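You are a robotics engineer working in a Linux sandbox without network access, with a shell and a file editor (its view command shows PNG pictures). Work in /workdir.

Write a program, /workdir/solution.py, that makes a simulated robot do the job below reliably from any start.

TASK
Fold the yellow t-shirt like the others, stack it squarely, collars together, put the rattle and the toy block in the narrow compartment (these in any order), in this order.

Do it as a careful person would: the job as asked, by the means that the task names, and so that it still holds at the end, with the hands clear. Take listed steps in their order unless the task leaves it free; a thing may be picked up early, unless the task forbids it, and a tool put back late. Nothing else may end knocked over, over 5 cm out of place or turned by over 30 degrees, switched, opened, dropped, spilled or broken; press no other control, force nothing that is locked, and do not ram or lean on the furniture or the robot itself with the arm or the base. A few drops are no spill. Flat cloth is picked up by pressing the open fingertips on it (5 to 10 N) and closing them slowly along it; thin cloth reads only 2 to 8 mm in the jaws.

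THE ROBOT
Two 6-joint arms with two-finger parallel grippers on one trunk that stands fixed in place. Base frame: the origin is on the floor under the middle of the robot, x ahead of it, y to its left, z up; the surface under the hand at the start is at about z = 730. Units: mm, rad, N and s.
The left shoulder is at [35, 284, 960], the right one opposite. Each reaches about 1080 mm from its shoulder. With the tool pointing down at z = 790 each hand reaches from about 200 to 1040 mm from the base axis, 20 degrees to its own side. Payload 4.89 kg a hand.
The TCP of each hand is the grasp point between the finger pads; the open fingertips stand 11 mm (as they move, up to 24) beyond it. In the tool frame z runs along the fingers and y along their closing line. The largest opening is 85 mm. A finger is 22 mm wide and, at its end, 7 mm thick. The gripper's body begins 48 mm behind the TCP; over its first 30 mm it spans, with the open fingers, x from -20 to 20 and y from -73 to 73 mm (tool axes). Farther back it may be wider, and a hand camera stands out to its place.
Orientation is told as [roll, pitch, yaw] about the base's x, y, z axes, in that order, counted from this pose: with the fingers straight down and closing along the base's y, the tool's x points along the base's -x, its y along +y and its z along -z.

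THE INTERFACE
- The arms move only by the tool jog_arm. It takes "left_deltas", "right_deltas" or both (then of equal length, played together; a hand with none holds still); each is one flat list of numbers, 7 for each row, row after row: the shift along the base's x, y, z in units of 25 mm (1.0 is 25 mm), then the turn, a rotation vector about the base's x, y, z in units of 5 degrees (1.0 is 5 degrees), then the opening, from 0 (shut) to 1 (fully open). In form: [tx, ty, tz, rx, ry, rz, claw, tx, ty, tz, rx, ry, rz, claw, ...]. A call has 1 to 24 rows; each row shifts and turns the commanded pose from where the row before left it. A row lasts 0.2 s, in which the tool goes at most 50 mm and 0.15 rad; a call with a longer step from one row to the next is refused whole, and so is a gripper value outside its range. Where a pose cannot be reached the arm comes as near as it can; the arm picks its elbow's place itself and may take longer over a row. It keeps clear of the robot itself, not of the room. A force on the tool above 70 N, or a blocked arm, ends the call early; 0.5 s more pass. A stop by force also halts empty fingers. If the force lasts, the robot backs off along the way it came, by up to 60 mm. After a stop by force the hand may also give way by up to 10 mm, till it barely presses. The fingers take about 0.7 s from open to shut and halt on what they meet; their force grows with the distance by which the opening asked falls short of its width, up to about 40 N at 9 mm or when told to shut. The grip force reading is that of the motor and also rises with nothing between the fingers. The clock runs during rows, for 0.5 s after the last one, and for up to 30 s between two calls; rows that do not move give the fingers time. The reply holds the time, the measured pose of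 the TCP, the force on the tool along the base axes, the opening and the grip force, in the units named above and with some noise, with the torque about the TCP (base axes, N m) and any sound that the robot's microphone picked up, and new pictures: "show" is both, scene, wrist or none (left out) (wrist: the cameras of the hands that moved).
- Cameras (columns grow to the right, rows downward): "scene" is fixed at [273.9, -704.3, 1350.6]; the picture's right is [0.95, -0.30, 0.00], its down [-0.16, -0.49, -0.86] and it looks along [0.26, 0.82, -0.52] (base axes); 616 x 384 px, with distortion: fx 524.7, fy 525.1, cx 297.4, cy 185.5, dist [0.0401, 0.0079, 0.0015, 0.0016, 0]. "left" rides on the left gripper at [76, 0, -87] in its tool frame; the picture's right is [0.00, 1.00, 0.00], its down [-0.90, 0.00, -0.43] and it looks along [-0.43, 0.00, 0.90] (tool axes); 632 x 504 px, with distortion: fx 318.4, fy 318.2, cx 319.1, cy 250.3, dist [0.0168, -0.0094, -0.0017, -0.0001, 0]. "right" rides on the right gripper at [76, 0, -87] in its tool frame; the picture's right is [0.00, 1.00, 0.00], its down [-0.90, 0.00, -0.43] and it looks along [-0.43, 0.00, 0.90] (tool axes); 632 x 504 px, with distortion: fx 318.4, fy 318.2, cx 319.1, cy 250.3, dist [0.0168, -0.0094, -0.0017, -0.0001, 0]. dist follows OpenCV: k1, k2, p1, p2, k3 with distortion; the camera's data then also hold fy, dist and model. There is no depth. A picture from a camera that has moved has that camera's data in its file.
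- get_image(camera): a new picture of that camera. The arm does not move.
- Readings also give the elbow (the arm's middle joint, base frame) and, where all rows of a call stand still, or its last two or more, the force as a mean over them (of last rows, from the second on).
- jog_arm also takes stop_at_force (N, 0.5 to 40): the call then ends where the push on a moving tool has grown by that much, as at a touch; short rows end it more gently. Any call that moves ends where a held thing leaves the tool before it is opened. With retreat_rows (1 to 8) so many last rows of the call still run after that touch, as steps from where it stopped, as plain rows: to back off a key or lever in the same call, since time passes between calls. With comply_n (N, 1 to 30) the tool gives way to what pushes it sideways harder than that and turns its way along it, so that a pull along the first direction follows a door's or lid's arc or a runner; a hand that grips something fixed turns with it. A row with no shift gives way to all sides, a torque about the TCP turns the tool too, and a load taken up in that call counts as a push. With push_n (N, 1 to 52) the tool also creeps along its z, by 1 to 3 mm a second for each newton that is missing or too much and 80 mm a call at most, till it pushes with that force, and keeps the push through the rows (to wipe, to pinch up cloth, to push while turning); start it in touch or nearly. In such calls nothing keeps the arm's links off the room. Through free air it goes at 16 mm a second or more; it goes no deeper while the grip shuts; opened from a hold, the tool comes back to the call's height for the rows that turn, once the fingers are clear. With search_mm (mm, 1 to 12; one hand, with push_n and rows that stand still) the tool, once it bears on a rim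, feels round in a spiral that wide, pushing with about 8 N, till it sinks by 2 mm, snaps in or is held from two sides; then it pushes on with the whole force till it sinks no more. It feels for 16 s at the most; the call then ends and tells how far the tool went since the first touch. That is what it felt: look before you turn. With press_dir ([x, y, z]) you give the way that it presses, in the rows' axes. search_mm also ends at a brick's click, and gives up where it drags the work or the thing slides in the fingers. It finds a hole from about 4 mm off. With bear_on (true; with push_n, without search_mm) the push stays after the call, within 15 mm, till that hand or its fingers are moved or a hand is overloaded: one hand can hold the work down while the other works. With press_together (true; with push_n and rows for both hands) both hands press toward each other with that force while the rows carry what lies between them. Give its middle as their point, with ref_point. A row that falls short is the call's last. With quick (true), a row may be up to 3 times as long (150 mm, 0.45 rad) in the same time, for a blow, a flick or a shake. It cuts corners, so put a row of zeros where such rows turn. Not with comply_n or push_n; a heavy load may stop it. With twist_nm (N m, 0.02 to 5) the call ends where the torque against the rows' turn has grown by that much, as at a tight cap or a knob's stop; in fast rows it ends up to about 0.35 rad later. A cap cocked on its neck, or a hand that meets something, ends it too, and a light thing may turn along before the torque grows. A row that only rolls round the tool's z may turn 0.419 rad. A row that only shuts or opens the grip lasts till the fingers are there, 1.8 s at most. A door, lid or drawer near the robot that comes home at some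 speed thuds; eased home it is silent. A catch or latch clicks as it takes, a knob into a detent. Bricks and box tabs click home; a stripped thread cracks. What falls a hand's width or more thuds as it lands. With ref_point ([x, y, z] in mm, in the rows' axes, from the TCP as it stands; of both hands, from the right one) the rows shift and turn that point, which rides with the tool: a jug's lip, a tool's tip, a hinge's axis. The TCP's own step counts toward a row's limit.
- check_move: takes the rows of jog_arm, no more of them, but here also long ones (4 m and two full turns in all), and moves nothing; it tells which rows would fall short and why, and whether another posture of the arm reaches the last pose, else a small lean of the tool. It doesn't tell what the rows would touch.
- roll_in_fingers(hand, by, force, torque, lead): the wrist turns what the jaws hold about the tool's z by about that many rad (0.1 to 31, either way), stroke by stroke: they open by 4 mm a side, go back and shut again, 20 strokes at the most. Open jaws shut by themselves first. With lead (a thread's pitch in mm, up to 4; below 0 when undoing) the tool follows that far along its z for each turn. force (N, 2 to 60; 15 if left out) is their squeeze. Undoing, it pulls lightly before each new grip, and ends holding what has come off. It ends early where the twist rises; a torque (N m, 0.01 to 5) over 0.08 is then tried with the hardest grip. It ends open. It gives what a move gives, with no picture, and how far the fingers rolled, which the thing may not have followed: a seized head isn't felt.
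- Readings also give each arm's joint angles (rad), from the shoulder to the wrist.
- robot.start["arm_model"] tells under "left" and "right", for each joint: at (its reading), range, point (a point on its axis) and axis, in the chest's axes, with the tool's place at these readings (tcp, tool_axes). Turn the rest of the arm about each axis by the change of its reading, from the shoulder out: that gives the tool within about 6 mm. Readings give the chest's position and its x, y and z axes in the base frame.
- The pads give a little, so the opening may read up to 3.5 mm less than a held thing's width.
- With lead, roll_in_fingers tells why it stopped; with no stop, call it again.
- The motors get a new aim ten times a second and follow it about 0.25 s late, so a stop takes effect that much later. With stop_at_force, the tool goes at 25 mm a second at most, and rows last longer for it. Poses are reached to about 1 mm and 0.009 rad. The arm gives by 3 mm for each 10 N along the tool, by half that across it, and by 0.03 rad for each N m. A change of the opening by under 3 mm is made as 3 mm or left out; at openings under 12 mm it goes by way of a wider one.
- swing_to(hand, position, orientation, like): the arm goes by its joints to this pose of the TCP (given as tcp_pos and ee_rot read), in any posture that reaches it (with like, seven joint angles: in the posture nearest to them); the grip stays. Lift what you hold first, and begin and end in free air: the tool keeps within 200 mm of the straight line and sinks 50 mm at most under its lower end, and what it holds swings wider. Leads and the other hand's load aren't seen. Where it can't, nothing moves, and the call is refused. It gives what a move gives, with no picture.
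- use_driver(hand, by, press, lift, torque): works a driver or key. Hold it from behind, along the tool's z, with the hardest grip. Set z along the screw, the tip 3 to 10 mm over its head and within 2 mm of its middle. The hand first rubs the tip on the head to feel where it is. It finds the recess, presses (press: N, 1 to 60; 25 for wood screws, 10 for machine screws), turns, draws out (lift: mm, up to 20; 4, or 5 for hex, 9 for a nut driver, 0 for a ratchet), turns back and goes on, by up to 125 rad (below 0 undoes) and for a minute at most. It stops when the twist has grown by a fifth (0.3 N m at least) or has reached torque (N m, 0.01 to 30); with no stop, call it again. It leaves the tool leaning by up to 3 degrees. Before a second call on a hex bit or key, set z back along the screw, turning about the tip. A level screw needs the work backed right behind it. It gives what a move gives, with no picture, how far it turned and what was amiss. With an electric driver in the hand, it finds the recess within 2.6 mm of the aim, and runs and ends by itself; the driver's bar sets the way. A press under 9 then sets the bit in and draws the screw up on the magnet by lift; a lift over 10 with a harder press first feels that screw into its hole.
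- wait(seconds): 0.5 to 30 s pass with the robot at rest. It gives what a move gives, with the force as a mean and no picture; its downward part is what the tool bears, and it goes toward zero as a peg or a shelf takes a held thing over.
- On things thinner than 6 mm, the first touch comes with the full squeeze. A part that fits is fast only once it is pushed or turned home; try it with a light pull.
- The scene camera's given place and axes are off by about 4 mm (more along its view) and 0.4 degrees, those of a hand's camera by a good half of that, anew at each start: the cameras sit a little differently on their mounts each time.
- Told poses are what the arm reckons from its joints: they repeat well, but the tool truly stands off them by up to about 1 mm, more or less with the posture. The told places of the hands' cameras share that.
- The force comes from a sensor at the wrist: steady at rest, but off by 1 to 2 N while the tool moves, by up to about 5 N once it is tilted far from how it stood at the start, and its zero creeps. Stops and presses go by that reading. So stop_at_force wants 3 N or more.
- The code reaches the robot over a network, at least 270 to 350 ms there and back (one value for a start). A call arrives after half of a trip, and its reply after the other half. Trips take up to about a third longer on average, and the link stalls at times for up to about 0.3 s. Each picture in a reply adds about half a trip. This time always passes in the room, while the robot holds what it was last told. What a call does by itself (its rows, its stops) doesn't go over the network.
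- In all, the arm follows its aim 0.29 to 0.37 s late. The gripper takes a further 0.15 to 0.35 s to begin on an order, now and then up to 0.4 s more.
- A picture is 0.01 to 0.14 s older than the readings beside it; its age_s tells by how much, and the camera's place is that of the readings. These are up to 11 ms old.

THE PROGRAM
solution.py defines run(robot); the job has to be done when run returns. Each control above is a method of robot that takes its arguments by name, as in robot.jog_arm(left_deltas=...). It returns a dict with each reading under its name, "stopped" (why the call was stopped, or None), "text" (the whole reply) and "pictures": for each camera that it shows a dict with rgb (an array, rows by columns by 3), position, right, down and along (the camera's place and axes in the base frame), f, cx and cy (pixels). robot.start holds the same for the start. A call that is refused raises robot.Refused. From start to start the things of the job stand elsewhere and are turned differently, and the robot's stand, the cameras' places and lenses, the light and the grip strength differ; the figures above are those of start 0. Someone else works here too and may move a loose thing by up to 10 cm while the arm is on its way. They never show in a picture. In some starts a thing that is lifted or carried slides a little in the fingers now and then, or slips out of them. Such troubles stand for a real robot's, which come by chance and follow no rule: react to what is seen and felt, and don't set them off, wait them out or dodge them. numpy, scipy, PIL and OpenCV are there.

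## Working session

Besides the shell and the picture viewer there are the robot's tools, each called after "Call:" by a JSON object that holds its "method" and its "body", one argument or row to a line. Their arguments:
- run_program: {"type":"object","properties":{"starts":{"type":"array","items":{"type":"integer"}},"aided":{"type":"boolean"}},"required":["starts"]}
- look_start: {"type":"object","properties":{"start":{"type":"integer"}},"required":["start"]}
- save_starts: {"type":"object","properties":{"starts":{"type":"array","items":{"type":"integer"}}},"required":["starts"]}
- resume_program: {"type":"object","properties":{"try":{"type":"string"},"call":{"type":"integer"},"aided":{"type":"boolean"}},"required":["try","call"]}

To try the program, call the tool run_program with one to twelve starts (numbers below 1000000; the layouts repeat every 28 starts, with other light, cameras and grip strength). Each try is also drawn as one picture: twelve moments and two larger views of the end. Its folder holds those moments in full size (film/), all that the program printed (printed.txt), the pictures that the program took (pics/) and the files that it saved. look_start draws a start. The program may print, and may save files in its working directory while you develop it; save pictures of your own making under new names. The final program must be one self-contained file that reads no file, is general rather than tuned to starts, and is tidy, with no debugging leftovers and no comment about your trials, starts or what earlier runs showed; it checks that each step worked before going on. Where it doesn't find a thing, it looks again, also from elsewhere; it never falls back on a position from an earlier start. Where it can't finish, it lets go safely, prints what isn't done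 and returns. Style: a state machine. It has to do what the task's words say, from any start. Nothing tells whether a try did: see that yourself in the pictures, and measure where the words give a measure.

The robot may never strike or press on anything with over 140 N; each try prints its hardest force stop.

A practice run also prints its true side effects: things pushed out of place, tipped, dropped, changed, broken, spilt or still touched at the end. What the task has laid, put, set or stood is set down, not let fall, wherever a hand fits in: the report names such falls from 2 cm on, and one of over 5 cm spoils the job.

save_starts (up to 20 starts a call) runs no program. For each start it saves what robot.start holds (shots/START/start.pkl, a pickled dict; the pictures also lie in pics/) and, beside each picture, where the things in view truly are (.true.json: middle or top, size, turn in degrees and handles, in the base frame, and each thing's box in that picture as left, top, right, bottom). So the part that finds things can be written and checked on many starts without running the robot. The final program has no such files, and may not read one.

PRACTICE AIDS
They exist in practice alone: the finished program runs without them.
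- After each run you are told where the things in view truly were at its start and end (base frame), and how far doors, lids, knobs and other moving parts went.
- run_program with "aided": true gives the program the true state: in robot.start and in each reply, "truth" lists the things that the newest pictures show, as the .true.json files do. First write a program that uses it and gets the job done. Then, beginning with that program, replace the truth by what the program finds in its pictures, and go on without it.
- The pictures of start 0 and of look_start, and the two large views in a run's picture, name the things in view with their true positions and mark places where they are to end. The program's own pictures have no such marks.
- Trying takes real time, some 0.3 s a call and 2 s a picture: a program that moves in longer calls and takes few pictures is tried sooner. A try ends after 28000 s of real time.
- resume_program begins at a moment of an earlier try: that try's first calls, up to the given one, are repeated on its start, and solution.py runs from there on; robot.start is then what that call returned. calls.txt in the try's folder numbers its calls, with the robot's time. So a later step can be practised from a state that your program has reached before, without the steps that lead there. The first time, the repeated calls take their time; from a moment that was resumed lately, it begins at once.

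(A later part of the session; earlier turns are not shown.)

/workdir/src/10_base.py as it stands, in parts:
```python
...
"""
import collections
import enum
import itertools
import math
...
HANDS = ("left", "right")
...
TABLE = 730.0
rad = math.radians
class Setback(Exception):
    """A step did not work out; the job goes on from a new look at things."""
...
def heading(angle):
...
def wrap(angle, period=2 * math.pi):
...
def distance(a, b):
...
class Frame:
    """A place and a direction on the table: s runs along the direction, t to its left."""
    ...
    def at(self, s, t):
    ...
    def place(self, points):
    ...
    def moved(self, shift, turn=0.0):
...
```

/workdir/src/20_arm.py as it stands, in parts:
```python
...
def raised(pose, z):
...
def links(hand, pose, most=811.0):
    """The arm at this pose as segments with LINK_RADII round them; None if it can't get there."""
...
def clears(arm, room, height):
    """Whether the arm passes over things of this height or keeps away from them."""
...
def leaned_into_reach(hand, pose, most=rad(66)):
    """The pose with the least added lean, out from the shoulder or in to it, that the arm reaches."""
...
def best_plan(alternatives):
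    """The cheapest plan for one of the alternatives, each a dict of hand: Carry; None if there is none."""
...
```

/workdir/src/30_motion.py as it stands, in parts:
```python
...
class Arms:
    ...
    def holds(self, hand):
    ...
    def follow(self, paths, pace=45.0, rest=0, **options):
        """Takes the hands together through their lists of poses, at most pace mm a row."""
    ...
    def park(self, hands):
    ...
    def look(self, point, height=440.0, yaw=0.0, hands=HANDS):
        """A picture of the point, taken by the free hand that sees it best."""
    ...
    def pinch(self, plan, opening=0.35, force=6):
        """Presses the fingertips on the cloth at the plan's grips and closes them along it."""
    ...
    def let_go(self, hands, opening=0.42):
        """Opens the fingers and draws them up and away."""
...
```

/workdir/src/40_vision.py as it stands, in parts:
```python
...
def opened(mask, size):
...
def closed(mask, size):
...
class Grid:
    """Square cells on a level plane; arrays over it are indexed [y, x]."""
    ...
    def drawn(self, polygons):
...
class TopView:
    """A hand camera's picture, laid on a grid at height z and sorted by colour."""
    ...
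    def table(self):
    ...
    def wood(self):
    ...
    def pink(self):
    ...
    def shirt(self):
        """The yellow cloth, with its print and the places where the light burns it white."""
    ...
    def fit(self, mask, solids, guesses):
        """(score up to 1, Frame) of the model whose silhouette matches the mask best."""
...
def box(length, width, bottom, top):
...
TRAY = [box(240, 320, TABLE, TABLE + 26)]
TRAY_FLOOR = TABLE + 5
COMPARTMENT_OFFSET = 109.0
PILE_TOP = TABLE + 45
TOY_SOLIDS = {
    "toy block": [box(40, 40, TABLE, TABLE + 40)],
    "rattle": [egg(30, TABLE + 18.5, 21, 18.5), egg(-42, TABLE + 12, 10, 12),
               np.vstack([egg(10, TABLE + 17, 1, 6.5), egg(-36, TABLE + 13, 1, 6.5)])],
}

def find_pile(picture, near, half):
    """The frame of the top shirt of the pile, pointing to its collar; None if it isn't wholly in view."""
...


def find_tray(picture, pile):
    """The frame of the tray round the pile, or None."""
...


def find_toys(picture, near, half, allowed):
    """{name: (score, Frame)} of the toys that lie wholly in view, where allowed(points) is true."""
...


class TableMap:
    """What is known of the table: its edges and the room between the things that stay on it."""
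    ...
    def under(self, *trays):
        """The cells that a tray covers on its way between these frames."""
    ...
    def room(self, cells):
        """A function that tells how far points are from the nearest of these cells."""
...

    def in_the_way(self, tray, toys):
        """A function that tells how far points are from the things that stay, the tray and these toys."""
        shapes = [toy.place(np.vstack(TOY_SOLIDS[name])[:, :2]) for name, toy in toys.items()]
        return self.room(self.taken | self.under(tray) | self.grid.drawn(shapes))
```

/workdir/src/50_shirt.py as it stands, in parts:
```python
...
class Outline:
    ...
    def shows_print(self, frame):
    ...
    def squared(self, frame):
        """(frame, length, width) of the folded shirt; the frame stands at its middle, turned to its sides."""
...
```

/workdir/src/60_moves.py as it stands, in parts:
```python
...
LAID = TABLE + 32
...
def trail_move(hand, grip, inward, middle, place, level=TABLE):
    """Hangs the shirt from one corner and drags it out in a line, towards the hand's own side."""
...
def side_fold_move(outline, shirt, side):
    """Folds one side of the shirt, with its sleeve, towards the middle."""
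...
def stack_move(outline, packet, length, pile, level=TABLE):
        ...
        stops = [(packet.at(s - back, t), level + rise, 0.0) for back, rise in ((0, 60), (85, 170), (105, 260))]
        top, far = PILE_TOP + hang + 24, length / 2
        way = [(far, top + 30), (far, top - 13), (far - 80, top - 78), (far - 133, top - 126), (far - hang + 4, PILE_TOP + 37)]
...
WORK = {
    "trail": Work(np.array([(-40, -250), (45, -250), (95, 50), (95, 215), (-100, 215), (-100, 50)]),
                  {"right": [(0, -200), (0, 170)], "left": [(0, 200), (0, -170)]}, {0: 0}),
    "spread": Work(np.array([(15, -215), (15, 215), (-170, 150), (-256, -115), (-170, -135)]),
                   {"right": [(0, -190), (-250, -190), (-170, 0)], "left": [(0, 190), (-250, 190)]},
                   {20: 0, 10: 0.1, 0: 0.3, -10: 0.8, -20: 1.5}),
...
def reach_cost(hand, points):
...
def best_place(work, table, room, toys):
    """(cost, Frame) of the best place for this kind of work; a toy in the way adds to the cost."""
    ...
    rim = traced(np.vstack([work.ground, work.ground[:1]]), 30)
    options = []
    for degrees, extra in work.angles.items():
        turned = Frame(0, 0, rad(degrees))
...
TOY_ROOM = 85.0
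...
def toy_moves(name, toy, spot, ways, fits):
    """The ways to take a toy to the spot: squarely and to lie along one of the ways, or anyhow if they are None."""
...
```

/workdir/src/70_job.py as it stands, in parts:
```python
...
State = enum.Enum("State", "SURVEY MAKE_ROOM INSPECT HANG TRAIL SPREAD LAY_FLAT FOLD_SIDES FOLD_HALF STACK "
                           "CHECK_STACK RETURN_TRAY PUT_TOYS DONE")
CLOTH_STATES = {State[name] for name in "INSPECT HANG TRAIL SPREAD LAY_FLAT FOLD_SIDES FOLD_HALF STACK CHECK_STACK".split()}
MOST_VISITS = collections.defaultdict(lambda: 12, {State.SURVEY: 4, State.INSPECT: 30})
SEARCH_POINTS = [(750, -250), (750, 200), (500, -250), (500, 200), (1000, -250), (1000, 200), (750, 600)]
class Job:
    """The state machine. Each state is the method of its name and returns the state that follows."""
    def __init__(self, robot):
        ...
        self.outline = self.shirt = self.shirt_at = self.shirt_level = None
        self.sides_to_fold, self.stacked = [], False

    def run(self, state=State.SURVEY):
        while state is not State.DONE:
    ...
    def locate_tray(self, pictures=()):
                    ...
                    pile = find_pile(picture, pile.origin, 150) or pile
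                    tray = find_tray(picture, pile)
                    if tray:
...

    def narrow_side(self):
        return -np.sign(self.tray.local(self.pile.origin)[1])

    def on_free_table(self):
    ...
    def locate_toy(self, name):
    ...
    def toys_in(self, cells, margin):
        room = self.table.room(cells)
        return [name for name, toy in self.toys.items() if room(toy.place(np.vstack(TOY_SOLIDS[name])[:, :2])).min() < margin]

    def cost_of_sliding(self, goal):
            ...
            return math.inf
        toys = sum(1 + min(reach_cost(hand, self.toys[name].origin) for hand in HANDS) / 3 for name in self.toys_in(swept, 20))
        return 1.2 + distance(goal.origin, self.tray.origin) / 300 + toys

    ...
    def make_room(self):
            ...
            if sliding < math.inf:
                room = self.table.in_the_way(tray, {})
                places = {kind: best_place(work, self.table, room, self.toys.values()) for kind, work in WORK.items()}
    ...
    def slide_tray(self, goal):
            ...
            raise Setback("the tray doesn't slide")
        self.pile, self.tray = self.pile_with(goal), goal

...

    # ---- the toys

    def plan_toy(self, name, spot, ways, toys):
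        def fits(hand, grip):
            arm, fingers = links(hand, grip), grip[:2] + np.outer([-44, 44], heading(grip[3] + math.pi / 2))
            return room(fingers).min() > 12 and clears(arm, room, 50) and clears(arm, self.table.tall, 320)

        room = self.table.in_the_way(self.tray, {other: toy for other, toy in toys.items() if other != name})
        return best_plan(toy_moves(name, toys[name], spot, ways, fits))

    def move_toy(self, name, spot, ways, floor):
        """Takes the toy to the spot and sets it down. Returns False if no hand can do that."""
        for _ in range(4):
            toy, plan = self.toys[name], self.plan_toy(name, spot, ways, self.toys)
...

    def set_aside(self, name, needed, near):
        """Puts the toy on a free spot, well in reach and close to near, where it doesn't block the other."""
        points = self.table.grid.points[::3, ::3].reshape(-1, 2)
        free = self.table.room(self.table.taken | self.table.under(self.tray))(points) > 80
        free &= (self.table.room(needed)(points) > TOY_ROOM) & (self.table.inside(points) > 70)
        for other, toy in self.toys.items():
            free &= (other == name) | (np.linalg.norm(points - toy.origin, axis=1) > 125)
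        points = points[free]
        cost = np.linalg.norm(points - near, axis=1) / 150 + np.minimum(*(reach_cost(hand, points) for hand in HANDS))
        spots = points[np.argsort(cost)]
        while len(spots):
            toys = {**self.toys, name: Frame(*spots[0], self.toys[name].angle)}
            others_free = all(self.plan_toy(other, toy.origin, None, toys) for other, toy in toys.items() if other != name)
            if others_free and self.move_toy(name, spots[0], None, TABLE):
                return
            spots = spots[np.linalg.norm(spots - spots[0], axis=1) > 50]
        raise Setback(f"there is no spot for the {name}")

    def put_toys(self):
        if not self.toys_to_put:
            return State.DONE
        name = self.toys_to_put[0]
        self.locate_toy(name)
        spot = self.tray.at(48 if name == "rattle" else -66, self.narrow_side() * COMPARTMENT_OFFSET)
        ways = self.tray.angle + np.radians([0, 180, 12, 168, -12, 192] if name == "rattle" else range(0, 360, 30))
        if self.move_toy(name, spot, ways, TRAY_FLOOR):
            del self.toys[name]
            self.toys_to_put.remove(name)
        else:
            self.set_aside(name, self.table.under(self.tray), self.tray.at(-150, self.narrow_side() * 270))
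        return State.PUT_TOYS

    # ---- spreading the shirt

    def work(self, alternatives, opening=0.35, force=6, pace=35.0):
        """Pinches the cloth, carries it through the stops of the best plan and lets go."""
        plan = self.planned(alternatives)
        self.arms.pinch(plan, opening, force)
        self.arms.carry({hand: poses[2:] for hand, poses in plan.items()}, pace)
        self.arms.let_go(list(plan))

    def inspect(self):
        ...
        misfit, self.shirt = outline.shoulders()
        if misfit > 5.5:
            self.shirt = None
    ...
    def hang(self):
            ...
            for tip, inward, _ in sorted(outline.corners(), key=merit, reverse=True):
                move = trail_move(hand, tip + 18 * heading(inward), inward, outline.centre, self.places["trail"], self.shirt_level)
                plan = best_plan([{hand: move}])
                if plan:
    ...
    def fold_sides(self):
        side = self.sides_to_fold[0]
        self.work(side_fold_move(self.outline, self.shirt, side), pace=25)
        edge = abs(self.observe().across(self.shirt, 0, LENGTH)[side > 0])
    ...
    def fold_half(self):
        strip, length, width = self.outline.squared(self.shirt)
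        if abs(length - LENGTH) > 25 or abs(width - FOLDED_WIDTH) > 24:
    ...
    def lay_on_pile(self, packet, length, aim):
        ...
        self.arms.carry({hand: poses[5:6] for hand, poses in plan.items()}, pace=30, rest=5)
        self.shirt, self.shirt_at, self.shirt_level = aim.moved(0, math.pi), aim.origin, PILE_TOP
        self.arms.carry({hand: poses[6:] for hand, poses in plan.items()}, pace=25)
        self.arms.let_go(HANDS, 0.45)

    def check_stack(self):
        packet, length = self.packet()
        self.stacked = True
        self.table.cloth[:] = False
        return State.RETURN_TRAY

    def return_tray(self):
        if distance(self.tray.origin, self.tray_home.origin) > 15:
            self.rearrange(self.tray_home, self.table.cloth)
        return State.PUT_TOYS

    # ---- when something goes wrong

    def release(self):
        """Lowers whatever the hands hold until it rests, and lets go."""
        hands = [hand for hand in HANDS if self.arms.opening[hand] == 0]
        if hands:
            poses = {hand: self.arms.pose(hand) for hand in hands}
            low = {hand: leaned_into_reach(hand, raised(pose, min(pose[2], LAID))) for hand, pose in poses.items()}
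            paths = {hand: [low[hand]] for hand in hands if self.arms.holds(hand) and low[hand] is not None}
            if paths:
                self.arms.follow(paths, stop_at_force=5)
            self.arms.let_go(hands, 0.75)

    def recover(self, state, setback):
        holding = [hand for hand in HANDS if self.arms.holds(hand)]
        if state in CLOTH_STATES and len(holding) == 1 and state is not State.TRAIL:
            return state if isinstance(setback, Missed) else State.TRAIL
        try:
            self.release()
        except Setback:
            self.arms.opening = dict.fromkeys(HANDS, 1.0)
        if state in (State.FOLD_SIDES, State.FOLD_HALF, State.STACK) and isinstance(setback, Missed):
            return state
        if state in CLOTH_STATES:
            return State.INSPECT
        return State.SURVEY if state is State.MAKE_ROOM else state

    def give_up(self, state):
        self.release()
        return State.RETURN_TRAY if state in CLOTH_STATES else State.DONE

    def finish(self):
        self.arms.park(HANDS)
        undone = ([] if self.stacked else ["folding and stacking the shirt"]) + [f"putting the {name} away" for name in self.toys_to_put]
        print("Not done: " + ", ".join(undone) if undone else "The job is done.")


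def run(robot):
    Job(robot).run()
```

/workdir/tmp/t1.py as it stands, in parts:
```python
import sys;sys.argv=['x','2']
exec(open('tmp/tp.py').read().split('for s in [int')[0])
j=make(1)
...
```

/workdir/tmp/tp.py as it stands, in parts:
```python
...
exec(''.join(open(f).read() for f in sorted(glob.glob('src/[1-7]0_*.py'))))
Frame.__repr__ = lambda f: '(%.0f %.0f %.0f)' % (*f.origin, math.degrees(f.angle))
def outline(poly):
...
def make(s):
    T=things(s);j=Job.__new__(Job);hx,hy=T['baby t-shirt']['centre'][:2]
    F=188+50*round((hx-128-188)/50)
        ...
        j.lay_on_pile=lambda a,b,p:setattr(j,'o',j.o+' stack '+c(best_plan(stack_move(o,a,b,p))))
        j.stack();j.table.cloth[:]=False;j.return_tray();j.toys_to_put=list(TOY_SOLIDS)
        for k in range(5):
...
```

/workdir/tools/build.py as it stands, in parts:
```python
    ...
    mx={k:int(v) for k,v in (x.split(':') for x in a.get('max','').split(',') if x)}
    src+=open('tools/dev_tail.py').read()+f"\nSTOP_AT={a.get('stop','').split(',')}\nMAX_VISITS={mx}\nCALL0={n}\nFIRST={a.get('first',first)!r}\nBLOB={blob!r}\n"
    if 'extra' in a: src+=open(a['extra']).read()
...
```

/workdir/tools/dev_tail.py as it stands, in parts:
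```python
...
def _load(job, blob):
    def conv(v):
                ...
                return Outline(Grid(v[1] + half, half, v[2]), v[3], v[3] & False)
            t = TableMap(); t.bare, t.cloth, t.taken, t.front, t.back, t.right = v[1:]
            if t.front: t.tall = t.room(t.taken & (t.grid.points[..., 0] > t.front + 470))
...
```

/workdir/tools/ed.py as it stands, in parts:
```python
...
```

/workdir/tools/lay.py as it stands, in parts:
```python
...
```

View /workdir/tmp/a.png

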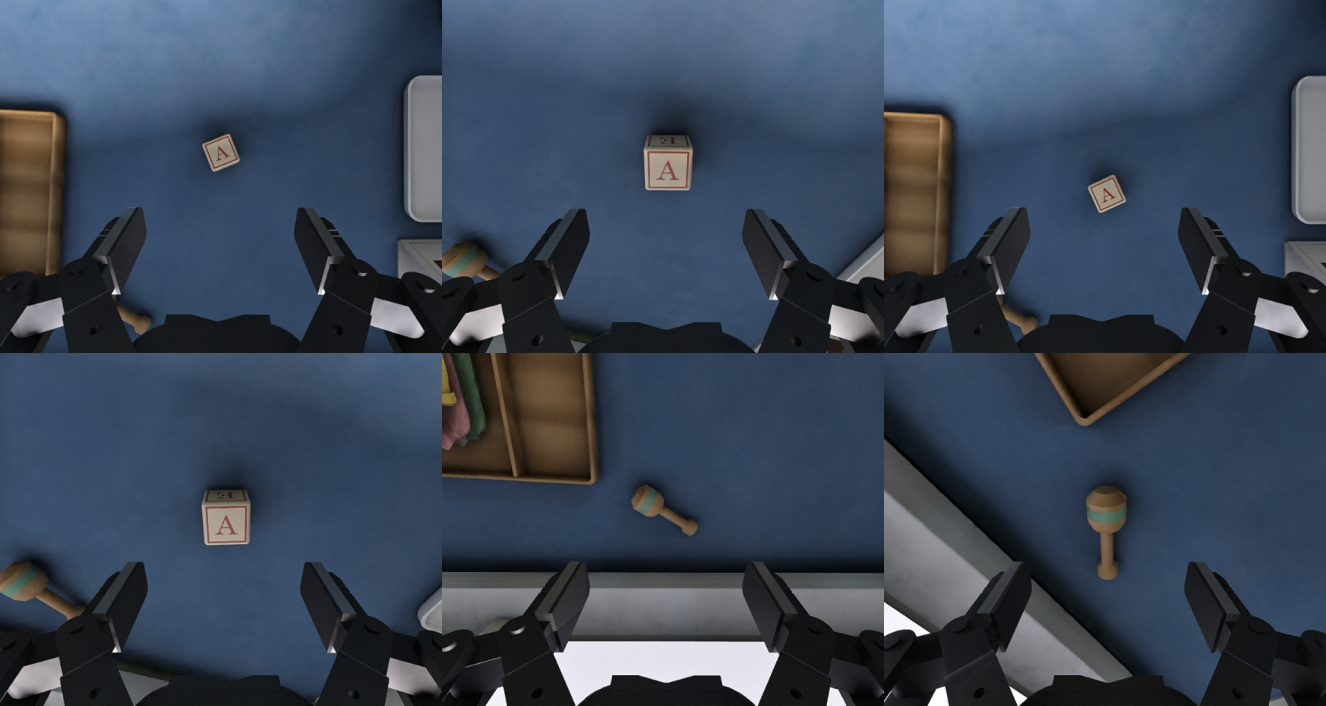

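```bash
cd /workdir && python3 - <<'E'
import sys;sys.path.insert(0,'tools')
from ed import *
between('40','def find_tray(','def find_toys(','''def find_tray(picture, guesses, stacked):
    """The frame of the tray near one of the guessed frames, or None. stacked: the shirt lies in it."""
    view = TopView(picture, Grid(guesses[0].origin, 340, 2.0))
    mask = opened(view.wood() | view.pink(), 3)
    mask = mask | view.shirt() if stacked else mask & ~view.shirt()
    score, frame = view.fit(ndimage.binary_fill_holes(closed(mask, 11)), TRAY, [[*guess.origin, guess.angle] for guess in guesses])
    return frame if score > 0.6 else None


def find_toys_in(picture, compartment):
    """{name: place along the compartment} of the toys in it: the pale block, and the rattle by its green band."""
    return {}


''')
sub('40','PILE_TOP = TABLE + 45\n','PILE_LENGTH, PILE_WIDTH, PILE_TOP = 178.0, 163.0, TABLE + 45\n')
sub('70','tray = find_tray(picture, pile)','tray = find_tray(picture, [Frame(*pile.at(0, t), pile.angle) for t in (52, -52)], False)')
sub('70','''    def narrow_side(self):
        return -np.sign(self.tray.local(self.pile.origin)[1])
''','''    def locate_loaded_tray(self):
        """Looks at the tray while the yellow shirt may hide the pile."""
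        shifts = Grid((20, 20), 100, 40).points.reshape(-1, 2)
        for aim in ((60, 60), (0, 0), (120, 150)):
            picture = self.arms.look(self.tray.origin + aim, 440)
            tray = find_tray(picture, [self.tray.moved(shift) for shift in shifts], self.shirt_level > TABLE)
            if tray:
                self.note_tray_at(tray)
                return picture
        raise Setback("the tray isn't found")

    def note_tray_at(self, tray):
        if self.shirt_level > TABLE:
            self.shirt_at = tray.place(self.tray.local(self.shirt_at))
        self.pile, self.tray = self.pile_with(tray), tray

    def pile_with(self, tray):
        return Frame(*tray.place(self.tray.local(self.pile.origin)), self.pile.angle + tray.angle - self.tray.angle)

    def narrow_side(self):
        return -np.sign(self.tray.local(self.pile.origin)[1])

    def level_at(self, point):
        """The height of what the fingers would meet first at this point."""
        if np.abs(self.pile.local(point)).max() < 110:
            return PILE_TOP
        return TABLE + 26 if (np.abs(self.tray.local(point)) < (145, 185)).all() else TABLE
''')
between('70','''        self.pile, self.tray = self.pile_with(goal), goal''','''    # ---- the toys''','''        self.note_tray_at(goal)

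''')
between('70','    def set_aside(','    # ---- spreading','''    def set_aside(self, name, needed, near):
        """Puts the toy on a free spot, well in reach and close to near, where it doesn't block the other."""
        def in_reach(toys):
            return all(self.plan_toy(other, toy.origin, None, toys) for other, toy in toys.items() if other != name)

        points = self.table.grid.points[::3, ::3].reshape(-1, 2)
        free = self.table.room(self.table.taken | self.table.under(self.tray))(points) > 80
        free &= (self.table.room(needed)(points) > TOY_ROOM) & (self.table.inside(points) > 70)
        for other, toy in self.toys.items():
            free &= (other == name) | (np.linalg.norm(points - toy.origin, axis=1) > 125)
        points = points[free]
        cost = np.linalg.norm(points - near, axis=1) / 150 + np.minimum(*(reach_cost(hand, points) for hand in HANDS))
        spots = points[np.argsort(cost)]
        could_block = in_reach({other: toy for other, toy in self.toys.items() if other != name})
        while len(spots):
            blocks = could_block and not in_reach({**self.toys, name: Frame(*spots[0], self.toys[name].angle)})
            if not blocks and self.move_toy(name, spots[0], None, TABLE):
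                return
            spots = spots[np.linalg.norm(spots - spots[0], axis=1) > 50]
        raise Setback(f"there is no spot for the {name}")

    def put_toys(self):
        """Looks into the narrow compartment and fetches a toy that is still missing there."""
        picture = self.locate_loaded_tray()
        compartment = Frame(*self.tray.at(0, self.narrow_side() * COMPARTMENT_OFFSET), self.tray.angle)
        inside = find_toys_in(picture, compartment) or self.dev_inside
        self.toys = {name: toy for name, toy in self.toys.items() if name not in inside}
        self.toys_to_put = [name for name in self.toys_to_put + list(TOY_SOLIDS) if name not in inside]
        self.toys_to_put = list(dict.fromkeys(self.toys_to_put))
        if not self.toys_to_put:
            return State.DONE
        name = self.toys_to_put[0]
        self.locate_toy(name)
        end = -np.sign(sum(inside.values())) or (1 if name == "rattle" else -1)
        spot = compartment.at(end * (48 if name == "rattle" else 66), 0)
        ways = compartment.angle + np.radians([0, 180, 12, 168, -12, 192] if name == "rattle" else range(0, 360, 30))
        if not self.move_toy(name, spot, ways, TRAY_FLOOR):
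            self.set_aside(name, self.table.under(self.tray), self.tray.at(-150, self.narrow_side() * 270))
        else: self.dev_inside[name] = end
        return State.PUT_TOYS

''')
sub('70','''        self.sides_to_fold, self.stacked = [], False
''','''        self.sides_to_fold, self.stacked = [], False
        self.dev_inside = {}
''')
sub('70','if misfit > 5.5:','if misfit > 7:')
sub('70','''                move = trail_move(hand, tip + 18 * heading(inward), inward, outline.centre, self.places["trail"], self.shirt_level)
''','''                grip = tip + 18 * heading(inward)
                if grip[0] < self.table.front + 16:
                    continue
                move = trail_move(hand, grip, inward, outline.centre, self.places["trail"], self.level_at(grip))
''')
between('70','    def check_stack(self):','    def return_tray','''    def check_stack(self):
        """Measures the shirt against the pile; if its edges are off, it is lifted and laid again."""
        packet, length = self.packet()
        if not self.outline.shows_print(Frame(*packet.at(-length / 2, 0), packet.angle)):
            raise Setback("the shirt's front isn't on top")
        local = self.pile.local(self.outline.rim)
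        edges_off = np.array([local.min(0), local.max(0)]) - np.outer([-0.5, 0.5], [PILE_LENGTH, PILE_WIDTH])
        turn_off = wrap(packet.angle + math.pi - self.pile.angle)
        patience = self.visits[State.CHECK_STACK] < 3
        if np.abs(edges_off).max() > (16 if patience else 23) or abs(turn_off) > rad(6 if patience else 10):
            self.lay_on_pile(packet, length, self.pile.moved(self.pile.origin - self.pile.place(edges_off.mean(0) / 2)))
            return State.CHECK_STACK
        self.stacked = True
        return State.RETURN_TRAY

''')
sub('70','''        self.shirt, self.shirt_at, self.shirt_level = aim.moved(0, math.pi), aim.origin, PILE_TOP
''','''        self.shirt, self.shirt_at, self.shirt_level = aim.moved(0, math.pi), aim.origin, PILE_TOP
        self.table.cloth[:] = False
''')
sub('60','top, far = PILE_TOP + hang + 24, length / 2','top, far = PILE_TOP + hang + 24, length / 2 + 10')
between('70','    def release(self):','    def finish','''    def release(self):
        """Lowers whatever the hands hold until it rests, and lets go."""
        hands = [hand for hand in HANDS if self.arms.opening[hand] == 0]
        for hand in hands:
            pose = self.arms.pose(hand)
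            low = leaned_into_reach(hand, raised(pose, min(pose[2], LAID)))
            with contextlib.suppress(Setback):
                if self.arms.holds(hand) and low is not None:
                    self.arms.follow({hand: [low]}, stop_at_force=5)
            with contextlib.suppress(Setback):
                self.arms.let_go([hand], 0.75)

    def recover(self, state, setback):
        """Tells the state from which the job goes on after a setback."""
        missed = isinstance(setback, Missed)
        if state in SPREADING and state is not State.TRAIL and sum(self.arms.holds(hand) for hand in HANDS) == 1:
            return state if missed else State.TRAIL
        self.release()
        if state is State.PUT_TOYS:
            self.toys_to_put.reverse()
        if state in SPREADING:
            return State.INSPECT
        if state in FOLDING + STACKING and missed:
            return state
        if state in FOLDING:
            return State.INSPECT
        return State.MAKE_ROOM if state in STACKING else state

    def give_up(self, state):
        """Leaves out what can't be done, and goes on with what is left."""
        self.release()
        if state in (State.SURVEY, State.PUT_TOYS):
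            return State.DONE
        return State.PUT_TOYS if state is State.RETURN_TRAY else State.RETURN_TRAY

''')
sub('70','''        self.arms.park(HANDS)
        undone''','''        with contextlib.suppress(Setback):
            self.arms.park(HANDS)
        undone''')
sub('10','import collections\n','import collections\nimport contextlib\n')
between('70','CLOTH_STATES =','MOST_VISITS','''SPREADING = (State.INSPECT, State.HANG, State.TRAIL, State.SPREAD, State.LAY_FLAT)
FOLDING = (State.FOLD_SIDES, State.FOLD_HALF)
STACKING = (State.STACK, State.CHECK_STACK)
''')
# stale outlines
sub('70','''        plan = self.planned(alternatives)
        self.arms.pinch(plan, opening, force)
''','''        plan, self.outline = self.planned(alternatives), None
        self.arms.pinch(plan, opening, force)
''')
sub('70','side_fold_move(self.outline, self.shirt, side)','side_fold_move(self.outline or self.observe(), self.shirt, side)')
sub('70','strip, length, width = self.outline.squared(self.shirt)','strip, length, width = (self.outline or self.observe()).squared(self.shirt)')
sub('70','''        options = []
        for tray in [self.tray] + [Frame(*(self.tray.origin + (push, 0)), 0) for push in (50, 90, 120, 150)]:''','''        if self.visits[State.MAKE_ROOM] > 1:
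            self.locate_loaded_tray()
        options = []
        for tray in [self.tray] + [Frame(*(self.tray_home.origin + (push, 0)), 0) for push in (50, 90, 120, 150)]:''')
sub('70','''        if distance(self.tray.origin, self.tray_home.origin) > 15:
            self.rearrange(self.tray_home, self.table.cloth)
        return State.PUT_TOYS''','''        if self.visits[State.RETURN_TRAY] > 1:
            self.locate_loaded_tray()
        if distance(self.tray.origin, self.tray_home.origin) < 20:
            return State.PUT_TOYS
        self.rearrange(self.tray_home, self.table.cloth)
        return State.RETURN_TRAY''')
sub('tools/dev_tail.py',"t = TableMap(); t.bare","t = TableMap(); t.bare")
sub('tmp/tp.py',"j.toys_to_put=list(TOY_SOLIDS)","j.toys_to_put=list(TOY_SOLIDS);j.dev_inside={};j.locate_loaded_tray=lambda:None")
sub('tmp/tp.py',"j=Job.__new__(Job);","j=Job.__new__(Job);j.visits=collections.Counter();j.shirt_level=TABLE;")
E
sed -i 's/^Frame.__repr__/find_toys_in=lambda a,b:{}\nFrame.__repr__/' tmp/tp.py
(python3 tmp/tp.py $(seq 0 2 27) > tmp/p0.txt &  python3 tmp/tp.py $(seq 1 2 27) > tmp/p1.txt; wait); sort -n tmp/p0.txt tmp/p1.txt | cut -c1-330
```

```text
0 288  SLIDE[120   0] | W(28 -11 0) hang 0.1 spr 0.0 lay 0.1 sides 0.1 0.1 half 0.6 SLIDE[-120    0] stack 1.0 bl:l0.0>[651 -79] at:r0.0>[764 -95] 2s
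1 488  !!there is no spot for the rattle 8s
2 288  at:l0.0>[772  54] | W(40 44 0) hang 0.1 spr 0.0 lay 0.1 sides 0.1 0.1 half 0.6 stack 1.8 bl:l4.5>[ 648 -183] at:l0.0>[ 761 -197] 3s
3 438  SLIDE[150   0] | W(26 -86 0) hang 0.1 spr 0.0 lay 0.4 sides 0.5 0.1 half 0.1 SLIDE[-150  120] stack 2.2 SLIDE[   0 -120] bl:l0.0>[ 766 -125] at:l0.6>[ 879 -111] 2s
4 388  SLIDE[120   0] | W(28 -87 0) hang 0.2 spr 0.0 lay 0.1 sides 0.6 0.1 half 0.1 SLIDE[-120    0] stack 1.5 bl:l0.0>[722 -53] at:l0.1>[835 -42] 2s
5 438  | W(26 57 0) hang 0.5 spr 0.0 lay 0.4 sides 0.1 0.6 half 0.1 SLIDE[-120   60] stack 1.1 SLIDE[120 -60] bl:l0.0>[ 747 -173] at:l5.8>[628 -42] at:r0.0>[ 857 -146] 2s
6 388  | W(28 45 0) hang 0.2 spr 0.0 lay 0.1 sides 0.1 0.1 half 0.1 SLIDE[-120   60] stack 1.0 SLIDE[120 -60] bl:l0.0>[ 737 -181] at:r4.4>[664 -18] at:r0.1>[ 851 -187] 2s
7 288  bl:l0.0>[880 366] SLIDE[150   0] | W(40 183 -10) hang 1.4 spr 0.0 lay 0.1 sides 0.1 0.0 half 0.6 SLIDE[-150    0] stack 0.1 bl:l0.0>[639 214] at:l0.1>[753 218] 2s
8 338  SLIDE[150   0] | W(26 -117 0) hang 0.1 spr 0.0 lay 0.1 sides 0.1 0.1 half 0.1 SLIDE[-150    0] stack 1.7 bl:l0.0>[ 701 -105] at:r0.0>[ 813 -127] 2s
9 238  SLIDE[120   0] | W(38 -153 0) hang 0.1 spr 0.0 lay 0.1 sides 0.1 0.1 half 0.6 SLIDE[-120    0] stack 1.7 bl:r0.0>[ 602 -211] at:r0.0>[ 716 -217] 2s
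10 488  bl:l0.0>[904 246] | W(28 40 0) hang 0.7 spr 0.0 lay 0.9 sides 0.1 0.5 half 0.1 SLIDE[-120   60] stack 1.9 SLIDE[120 -60] bl:l0.8>[ 824 -189] at:r14.7>[760 -18] at:r0.1>[ 938 -201] 2s
11 238  | W(38 135 0) hang 0.1 spr 0.1 lay 0.1 sides 0.1 0.1 half 0.6 stack 0.6 bl:l0.0>[594 -83] at:l0.0>[707 -72] 2s
12 338  SLIDE[150   0] | W(26 -56 0) hang 0.1 spr 0.0 lay 0.1 sides 0.1 0.1 half 0.6 SLIDE[-150    0] stack 0.7 bl:l0.0>[637 -58] at:l0.1>[750 -42] 2s
13 438  bl:l0.0>[892 222] | W(26 63 0) hang 0.5 spr 0.0 lay 0.4 sides 0.1 0.6 half 0.1 SLIDE[-120   60] stack 1.3 SLIDE[120 -60] bl:l0.1>[ 781 -160] at:r6.9>[700   6] at:r0.1>[ 895 -160] 3s
14 238  SLIDE[150   0] | W(38 4 0) hang 0.1 spr 0.0 lay 0.1 sides 0.1 0.1 half 0.6 SLIDE[-150    0] stack 0.1 bl:r0.0>[555 -58] at:l0.0>[667 -36] 2s
15 288  SLIDE[150   0] | W(28 -114 0) hang 0.1 spr 0.0 lay 0.1 sides 0.1 0.1 half 0.6 SLIDE[-150    0] stack 0.6 bl:r0.0>[588 -83] at:r0.0>[702 -77] 2s
16 188  SLIDE[120   0] | W(28 -27 0) hang 0.1 spr 0.0 lay 0.1 sides 0.1 0.1 half 0.6 SLIDE[-120    0] stack 0.6 bl:r0.0>[556 -11] at:r0.0>[669 -27] 2s
17 188  SLIDE[120   0] | W(28 -3 0) hang 0.1 spr 0.0 lay 0.1 sides 0.1 0.1 half 0.6 SLIDE[-120    0] stack 0.6 bl:l0.0>[585   2] at:r0.0>[692 -38] 2s
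18 388  | W(28 36 0) hang 0.2 spr 0.0 lay 0.1 sides 0.1 0.1 half 0.1 stack 2.3 bl:l0.0>[ 684 -187] at:l0.3>[ 797 -195] 2s
19 488  at:l0.1>[868 234] | W(28 19 0) hang 0.7 spr 0.0 lay 1.0 sides 0.1 0.5 half 0.1 SLIDE[-120   60] stack 2.1 SLIDE[120 -60] bl:l8.0>[ 828 -211] at:l8.7>[ 940 -189] 2s
20 188  at:l0.0>[688  42] SLIDE[150   0] | W(40 108 0) hang 0.1 spr 0.0 lay 0.1 sides 0.1 0.1 half 0.6 SLIDE[-150    0] stack 0.1 bl:l0.0>[ 481 -102] at:r0.0>[ 595 -100] 3s
21 388  at:r0.0>[856  42] | W(28 -1 0) hang 0.2 spr 0.0 lay 0.1 sides 0.1 0.1 half 0.1 SLIDE[-120   60] stack 1.1 SLIDE[120 -60] bl:l2.0>[ 694 -231] at:r0.0>[ 805 -205] 3s
22 188  at:r0.0>[664 114] SLIDE[150   0] | W(40 150 0) hang 0.1 spr 0.0 lay 0.3 sides 0.1 0.6 half 0.6 SLIDE[-150    0] stack 0.1 bl:l0.0>[492 -55] at:r0.0>[606 -59] 3s
23 388  SLIDE[120   0] | W(28 3 0) hang 0.2 spr 0.0 lay 0.1 sides 0.1 0.1 half 0.1 SLIDE[-180  120] stack 0.5 SLIDE[  60 -120] bl:l0.0>[761 -10] at:l0.0>[875 -14] 2s
24 288  | W(40 141 0) hang 0.2 spr 0.1 lay 0.1 sides 0.1 0.1 half 0.1 stack 0.6 bl:l0.5>[592 -80] at:r0.0>[706 -76] 2s
25 388  SLIDE[150   0] | W(28 -12 0) hang 0.3 spr 0.0 lay 0.1 sides 0.1 0.1 half 0.1 SLIDE[-150    0] stack 1.0 bl:l0.0>[713   7] at:l0.1>[827  11] 2s
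26 388  | W(40 93 10) hang 0.2 spr 0.0 lay 0.5 sides 0.1 0.1 half 0.1 stack 2.1 bl:l0.5>[738 -65] at:l0.1>[850 -43] 2s
27 288  SLIDE[150   0] | W(28 257 0) hang 2.1 spr 0.3 lay 0.2 sides 0.1 0.6 half 0.1 SLIDE[-150    0] stack 0.1 bl:l0.0>[658 335] at:l0.0>[769 307] 2s
```

```bash
cd /workdir && sed -n '1,/^for s in/p' tmp/tp.py | head -n -1 > tmp/tpl.py && cat > tmp/t1.py <<'E'
exec(open('tmp/tpl.py').read())
j=make(1);j.o='';fake_move(j);print(j.F,j.tray,j.toys,j.heap,j.table.back)
for tray in [j.tray]+[Frame(*(j.tray.origin+(p,0)),0) for p in (50,90,120,150)]:
    sl=j.cost_of_sliding(tray);room=j.table.in_the_way(tray,{})
    print(tray,round(sl,1),j.toys_in(j.table.under(j.tray,tray),20),{k:(round(v[0],1),v[1]) for k,v in ((k,best_place(w,j.table,room,j.toys.values())) for k,w in WORK.items())})
for n,t in j.toys.items():
    print(n,c(j.plan_toy(n,t.origin,None,j.toys)),c(j.plan_toy(n,t.origin,None,{n:t})))
    print([ (h,[ (round(w[0],1),w[1][1].round(1)) for w in cr.ways(h,1)]) for m in toy_moves(n,t,t.origin,None,None)[:2] for h,cr in m.items()])
E
python3 tmp/t1.py; ls shots/1/pics
```

```text
488 (865 -110 1) {'toy block': (849 222 18), 'rattle': (1045 66 -95)} [ 628. -180.] 1199.0
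(865 -110 1) 0.0 [] {'trail': (np.float64(1.5), (624 52 0)), 'spread': (np.float64(14.3), (780 268 20)), 'flat': (np.float64(21.0), (516 208 0))}
(915 -110 0) 6.2 ['rattle'] {'trail': (np.float64(1.4), (624 4 0)), 'spread': (np.float64(5.3), (792 184 -20)), 'flat': (np.float64(20.8), (516 208 0))}
(955 -110 0) 6.3 ['rattle'] {'trail': (np.float64(1.4), (624 4 0)), 'spread': (np.float64(1.9), (744 -32 10)), 'flat': (np.float64(19.7), (528 112 20))}
(985 -110 0) 6.4 ['rattle'] {'trail': (np.float64(1.4), (624 4 0)), 'spread': (np.float64(1.3), (732 -44 20)), 'flat': (np.float64(15.1), (504 4 0))}
(1015 -110 0) 6.5 ['rattle'] {'trail': (np.float64(1.4), (624 4 0)), 'spread': (np.float64(1.3), (732 -44 20)), 'flat': (np.float64(5.0), (516 4 0))}
toy block 0.0 0.0
[('left', [(np.float64(0.1), array([849. , 222. , 757. ,  -1.3,   0. ,  -0. ]))]), ('right', [])]
rattle -- --
[('left', [(np.float64(14.3), array([ 1.0366e+03,  4.7400e+01,  7.5700e+02,  2.3000e+00,  6.0000e-01,
       -7.0000e-01]))]), ('right', [])]
000_left.json
000_left.png
000_left.true.json
000_right.json
000_right.png
000_right.true.json
000_scene.json
000_scene.png
000_scene.true.json
```

View /workdir/shots/1/pics/000_scene.png

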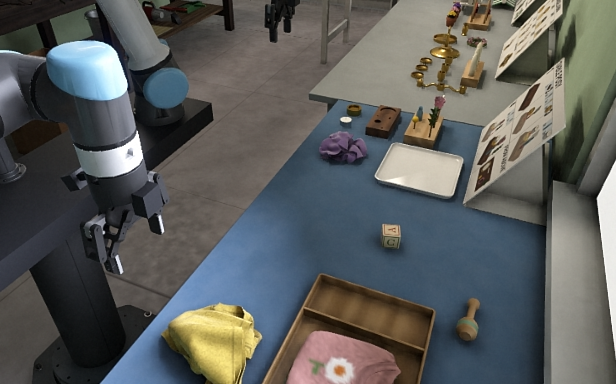

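```bash
cd /workdir && python3 - <<'E'
import sys;sys.path.insert(0,'tools')
from ed import *
between('70','''        def fits(hand, grip):''','''        return best_plan(toy_moves(''','''        def fits(hand, grip):
            arm, fingers = links(hand, grip), grip[:2] + np.outer([-44, 44], heading(grip[3] + math.pi / 2))
            return all(room(fingers).min() > 12 and clears(arm, room, height) for room, height in obstacles)

        table = self.table
        others = table.grid.drawn([footprint(other, toy) for other, toy in toys.items() if other != name])
        pile = table.grid.drawn([self.pile.place(box(PILE_LENGTH, PILE_WIDTH, 0, 0)[:, :2])])
        obstacles = [(table.room(table.under(self.tray)), 30), (table.room(table.taken | others), 50),
                     (table.room(pile), 90), (table.tall, 320)]
''')
between('40','''    def in_the_way(self, tray, toys):''','''(shapes))''','''XX''')
sub('40','''
XX(shapes))
''','')
sub('40','''def find_pile(''','''def footprint(name, toy):
    return toy.place(np.vstack(TOY_SOLIDS[name])[:, :2])


def find_pile(''')
sub('70','room(toy.place(np.vstack(TOY_SOLIDS[name])[:, :2])).min() < margin]','room(footprint(name, toy)).min() < margin]')
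sub('70','room = self.table.in_the_way(tray, {})','room = self.table.room(self.table.taken | self.table.under(tray))')
sub('70','''        toys = sum(1 + min(reach_cost(hand, self.toys[name].origin) for hand in HANDS) / 3 for name in self.toys_in(swept, 20))
        return 1.2 + distance(goal.origin, self.tray.origin) / 300 + toys''','''        plans = [self.plan_toy(name, self.toys[name].origin, None, self.toys) for name in self.toys_in(swept, 20)]
        return 1.2 + distance(goal.origin, self.tray.origin) / 300 + sum(1 + plan[0] / 3 if plan else math.inf for plan in plans)''')
E
tail -c 600 src/40_vision.py; sed -i 's/room=j.table.in_the_way(tray,{})/room=j.table.room(j.table.taken|j.table.under(tray))/' tmp/t1.py
(python3 tmp/tp.py $(seq 0 2 27) > tmp/p0.txt &  python3 tmp/tp.py $(seq 1 2 27) > tmp/p1.txt; wait); sort -n tmp/p0.txt tmp/p1.txt | cut -c1-330 | grep -E '^(1|5|6|10|13|19|21) |!!'
```

```text
h | self.under(tray), 13) | (self.inside(self.grid.points) < 10)
        for frame in toys:
            free |= np.linalg.norm(self.grid.points - frame.origin, axis=-1) < 75
        self.taken = ~closed(free, 7)
        self.tall = self.room(self.taken & (self.grid.points[..., 0] > self.front + 470))

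    def room(self, cells):
        """A function that tells how far points are from the nearest of these cells."""
        field = self.grid.cell * ndimage.distance_transform_edt(~cells) if cells.any() else np.full(cells.shape, 1e4)
        return lambda points: self.grid.sample(field, points)


1 488  at:l14.3>[916 330] SLIDE[150   0] | W(28 4 0) hang 0.7 spr 0.0 lay 0.9 sides 0.5 0.5 half 0.1 SLIDE[-150    0] stack 2.7 bl:l0.0>[797  -2] at:l0.2>[911   0] 3s
5 438  | W(26 57 0) hang 0.5 spr 0.0 lay 0.4 sides 0.1 0.6 half 0.1 SLIDE[-120   60] stack 1.1 SLIDE[120 -60] bl:l0.0>[ 747 -173] at:l5.8>[628 -42] at:r0.0>[ 857 -146] 2s
6 388  | W(28 45 0) hang 0.2 spr 0.0 lay 0.1 sides 0.1 0.1 half 0.1 SLIDE[-120   60] stack 1.0 SLIDE[120 -60] bl:l0.0>[ 737 -181] at:r4.4>[664 -18] at:r0.1>[ 851 -187] 3s
10 488  bl:l0.0>[904 246] | W(28 40 0) hang 0.7 spr 0.0 lay 0.9 sides 0.1 0.5 half 0.1 SLIDE[-120   60] stack 1.9 SLIDE[120 -60] bl:l0.8>[ 824 -189] at:r14.7>[760 -18] at:r0.1>[ 938 -201] 3s
13 438  bl:l0.0>[892 222] | W(26 63 0) hang 0.5 spr 0.0 lay 0.4 sides 0.1 0.6 half 0.1 SLIDE[-120   60] stack 1.3 SLIDE[120 -60] bl:l0.1>[ 781 -160] at:r6.9>[700   6] at:r0.1>[ 895 -160] 3s
19 488  at:l0.1>[868 234] | W(28 19 0) hang 0.7 spr 0.0 lay 1.0 sides 0.1 0.5 half 0.1 SLIDE[-120   60] stack 2.1 SLIDE[120 -60] bl:l8.0>[ 828 -211] at:l8.7>[ 940 -189] 2s
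21 388  at:r0.0>[856  42] | W(28 -1 0) hang 0.2 spr 0.0 lay 0.1 sides 0.1 0.1 half 0.1 SLIDE[-120   60] stack 1.1 SLIDE[120 -60] bl:l2.0>[ 694 -231] at:r0.0>[ 805 -205] 3s
```

```bash
cd /workdir && python3 - <<'E'
import re
p='src/40_vision.py';s=open(p).read().rstrip('\n')+'\n\n\n';open(p,'w').write(s)
E
tools/build.py max=HANG:3,LAY_FLAT:4,SURVEY:2,PUT_TOYS:8,TRAIL:3,STACK:3,FOLD_SIDES:6,INSPECT:8,MAKE_ROOM:3,CHECK_STACK:3,RETURN_TRAY:4
```

```text
(no output)
```

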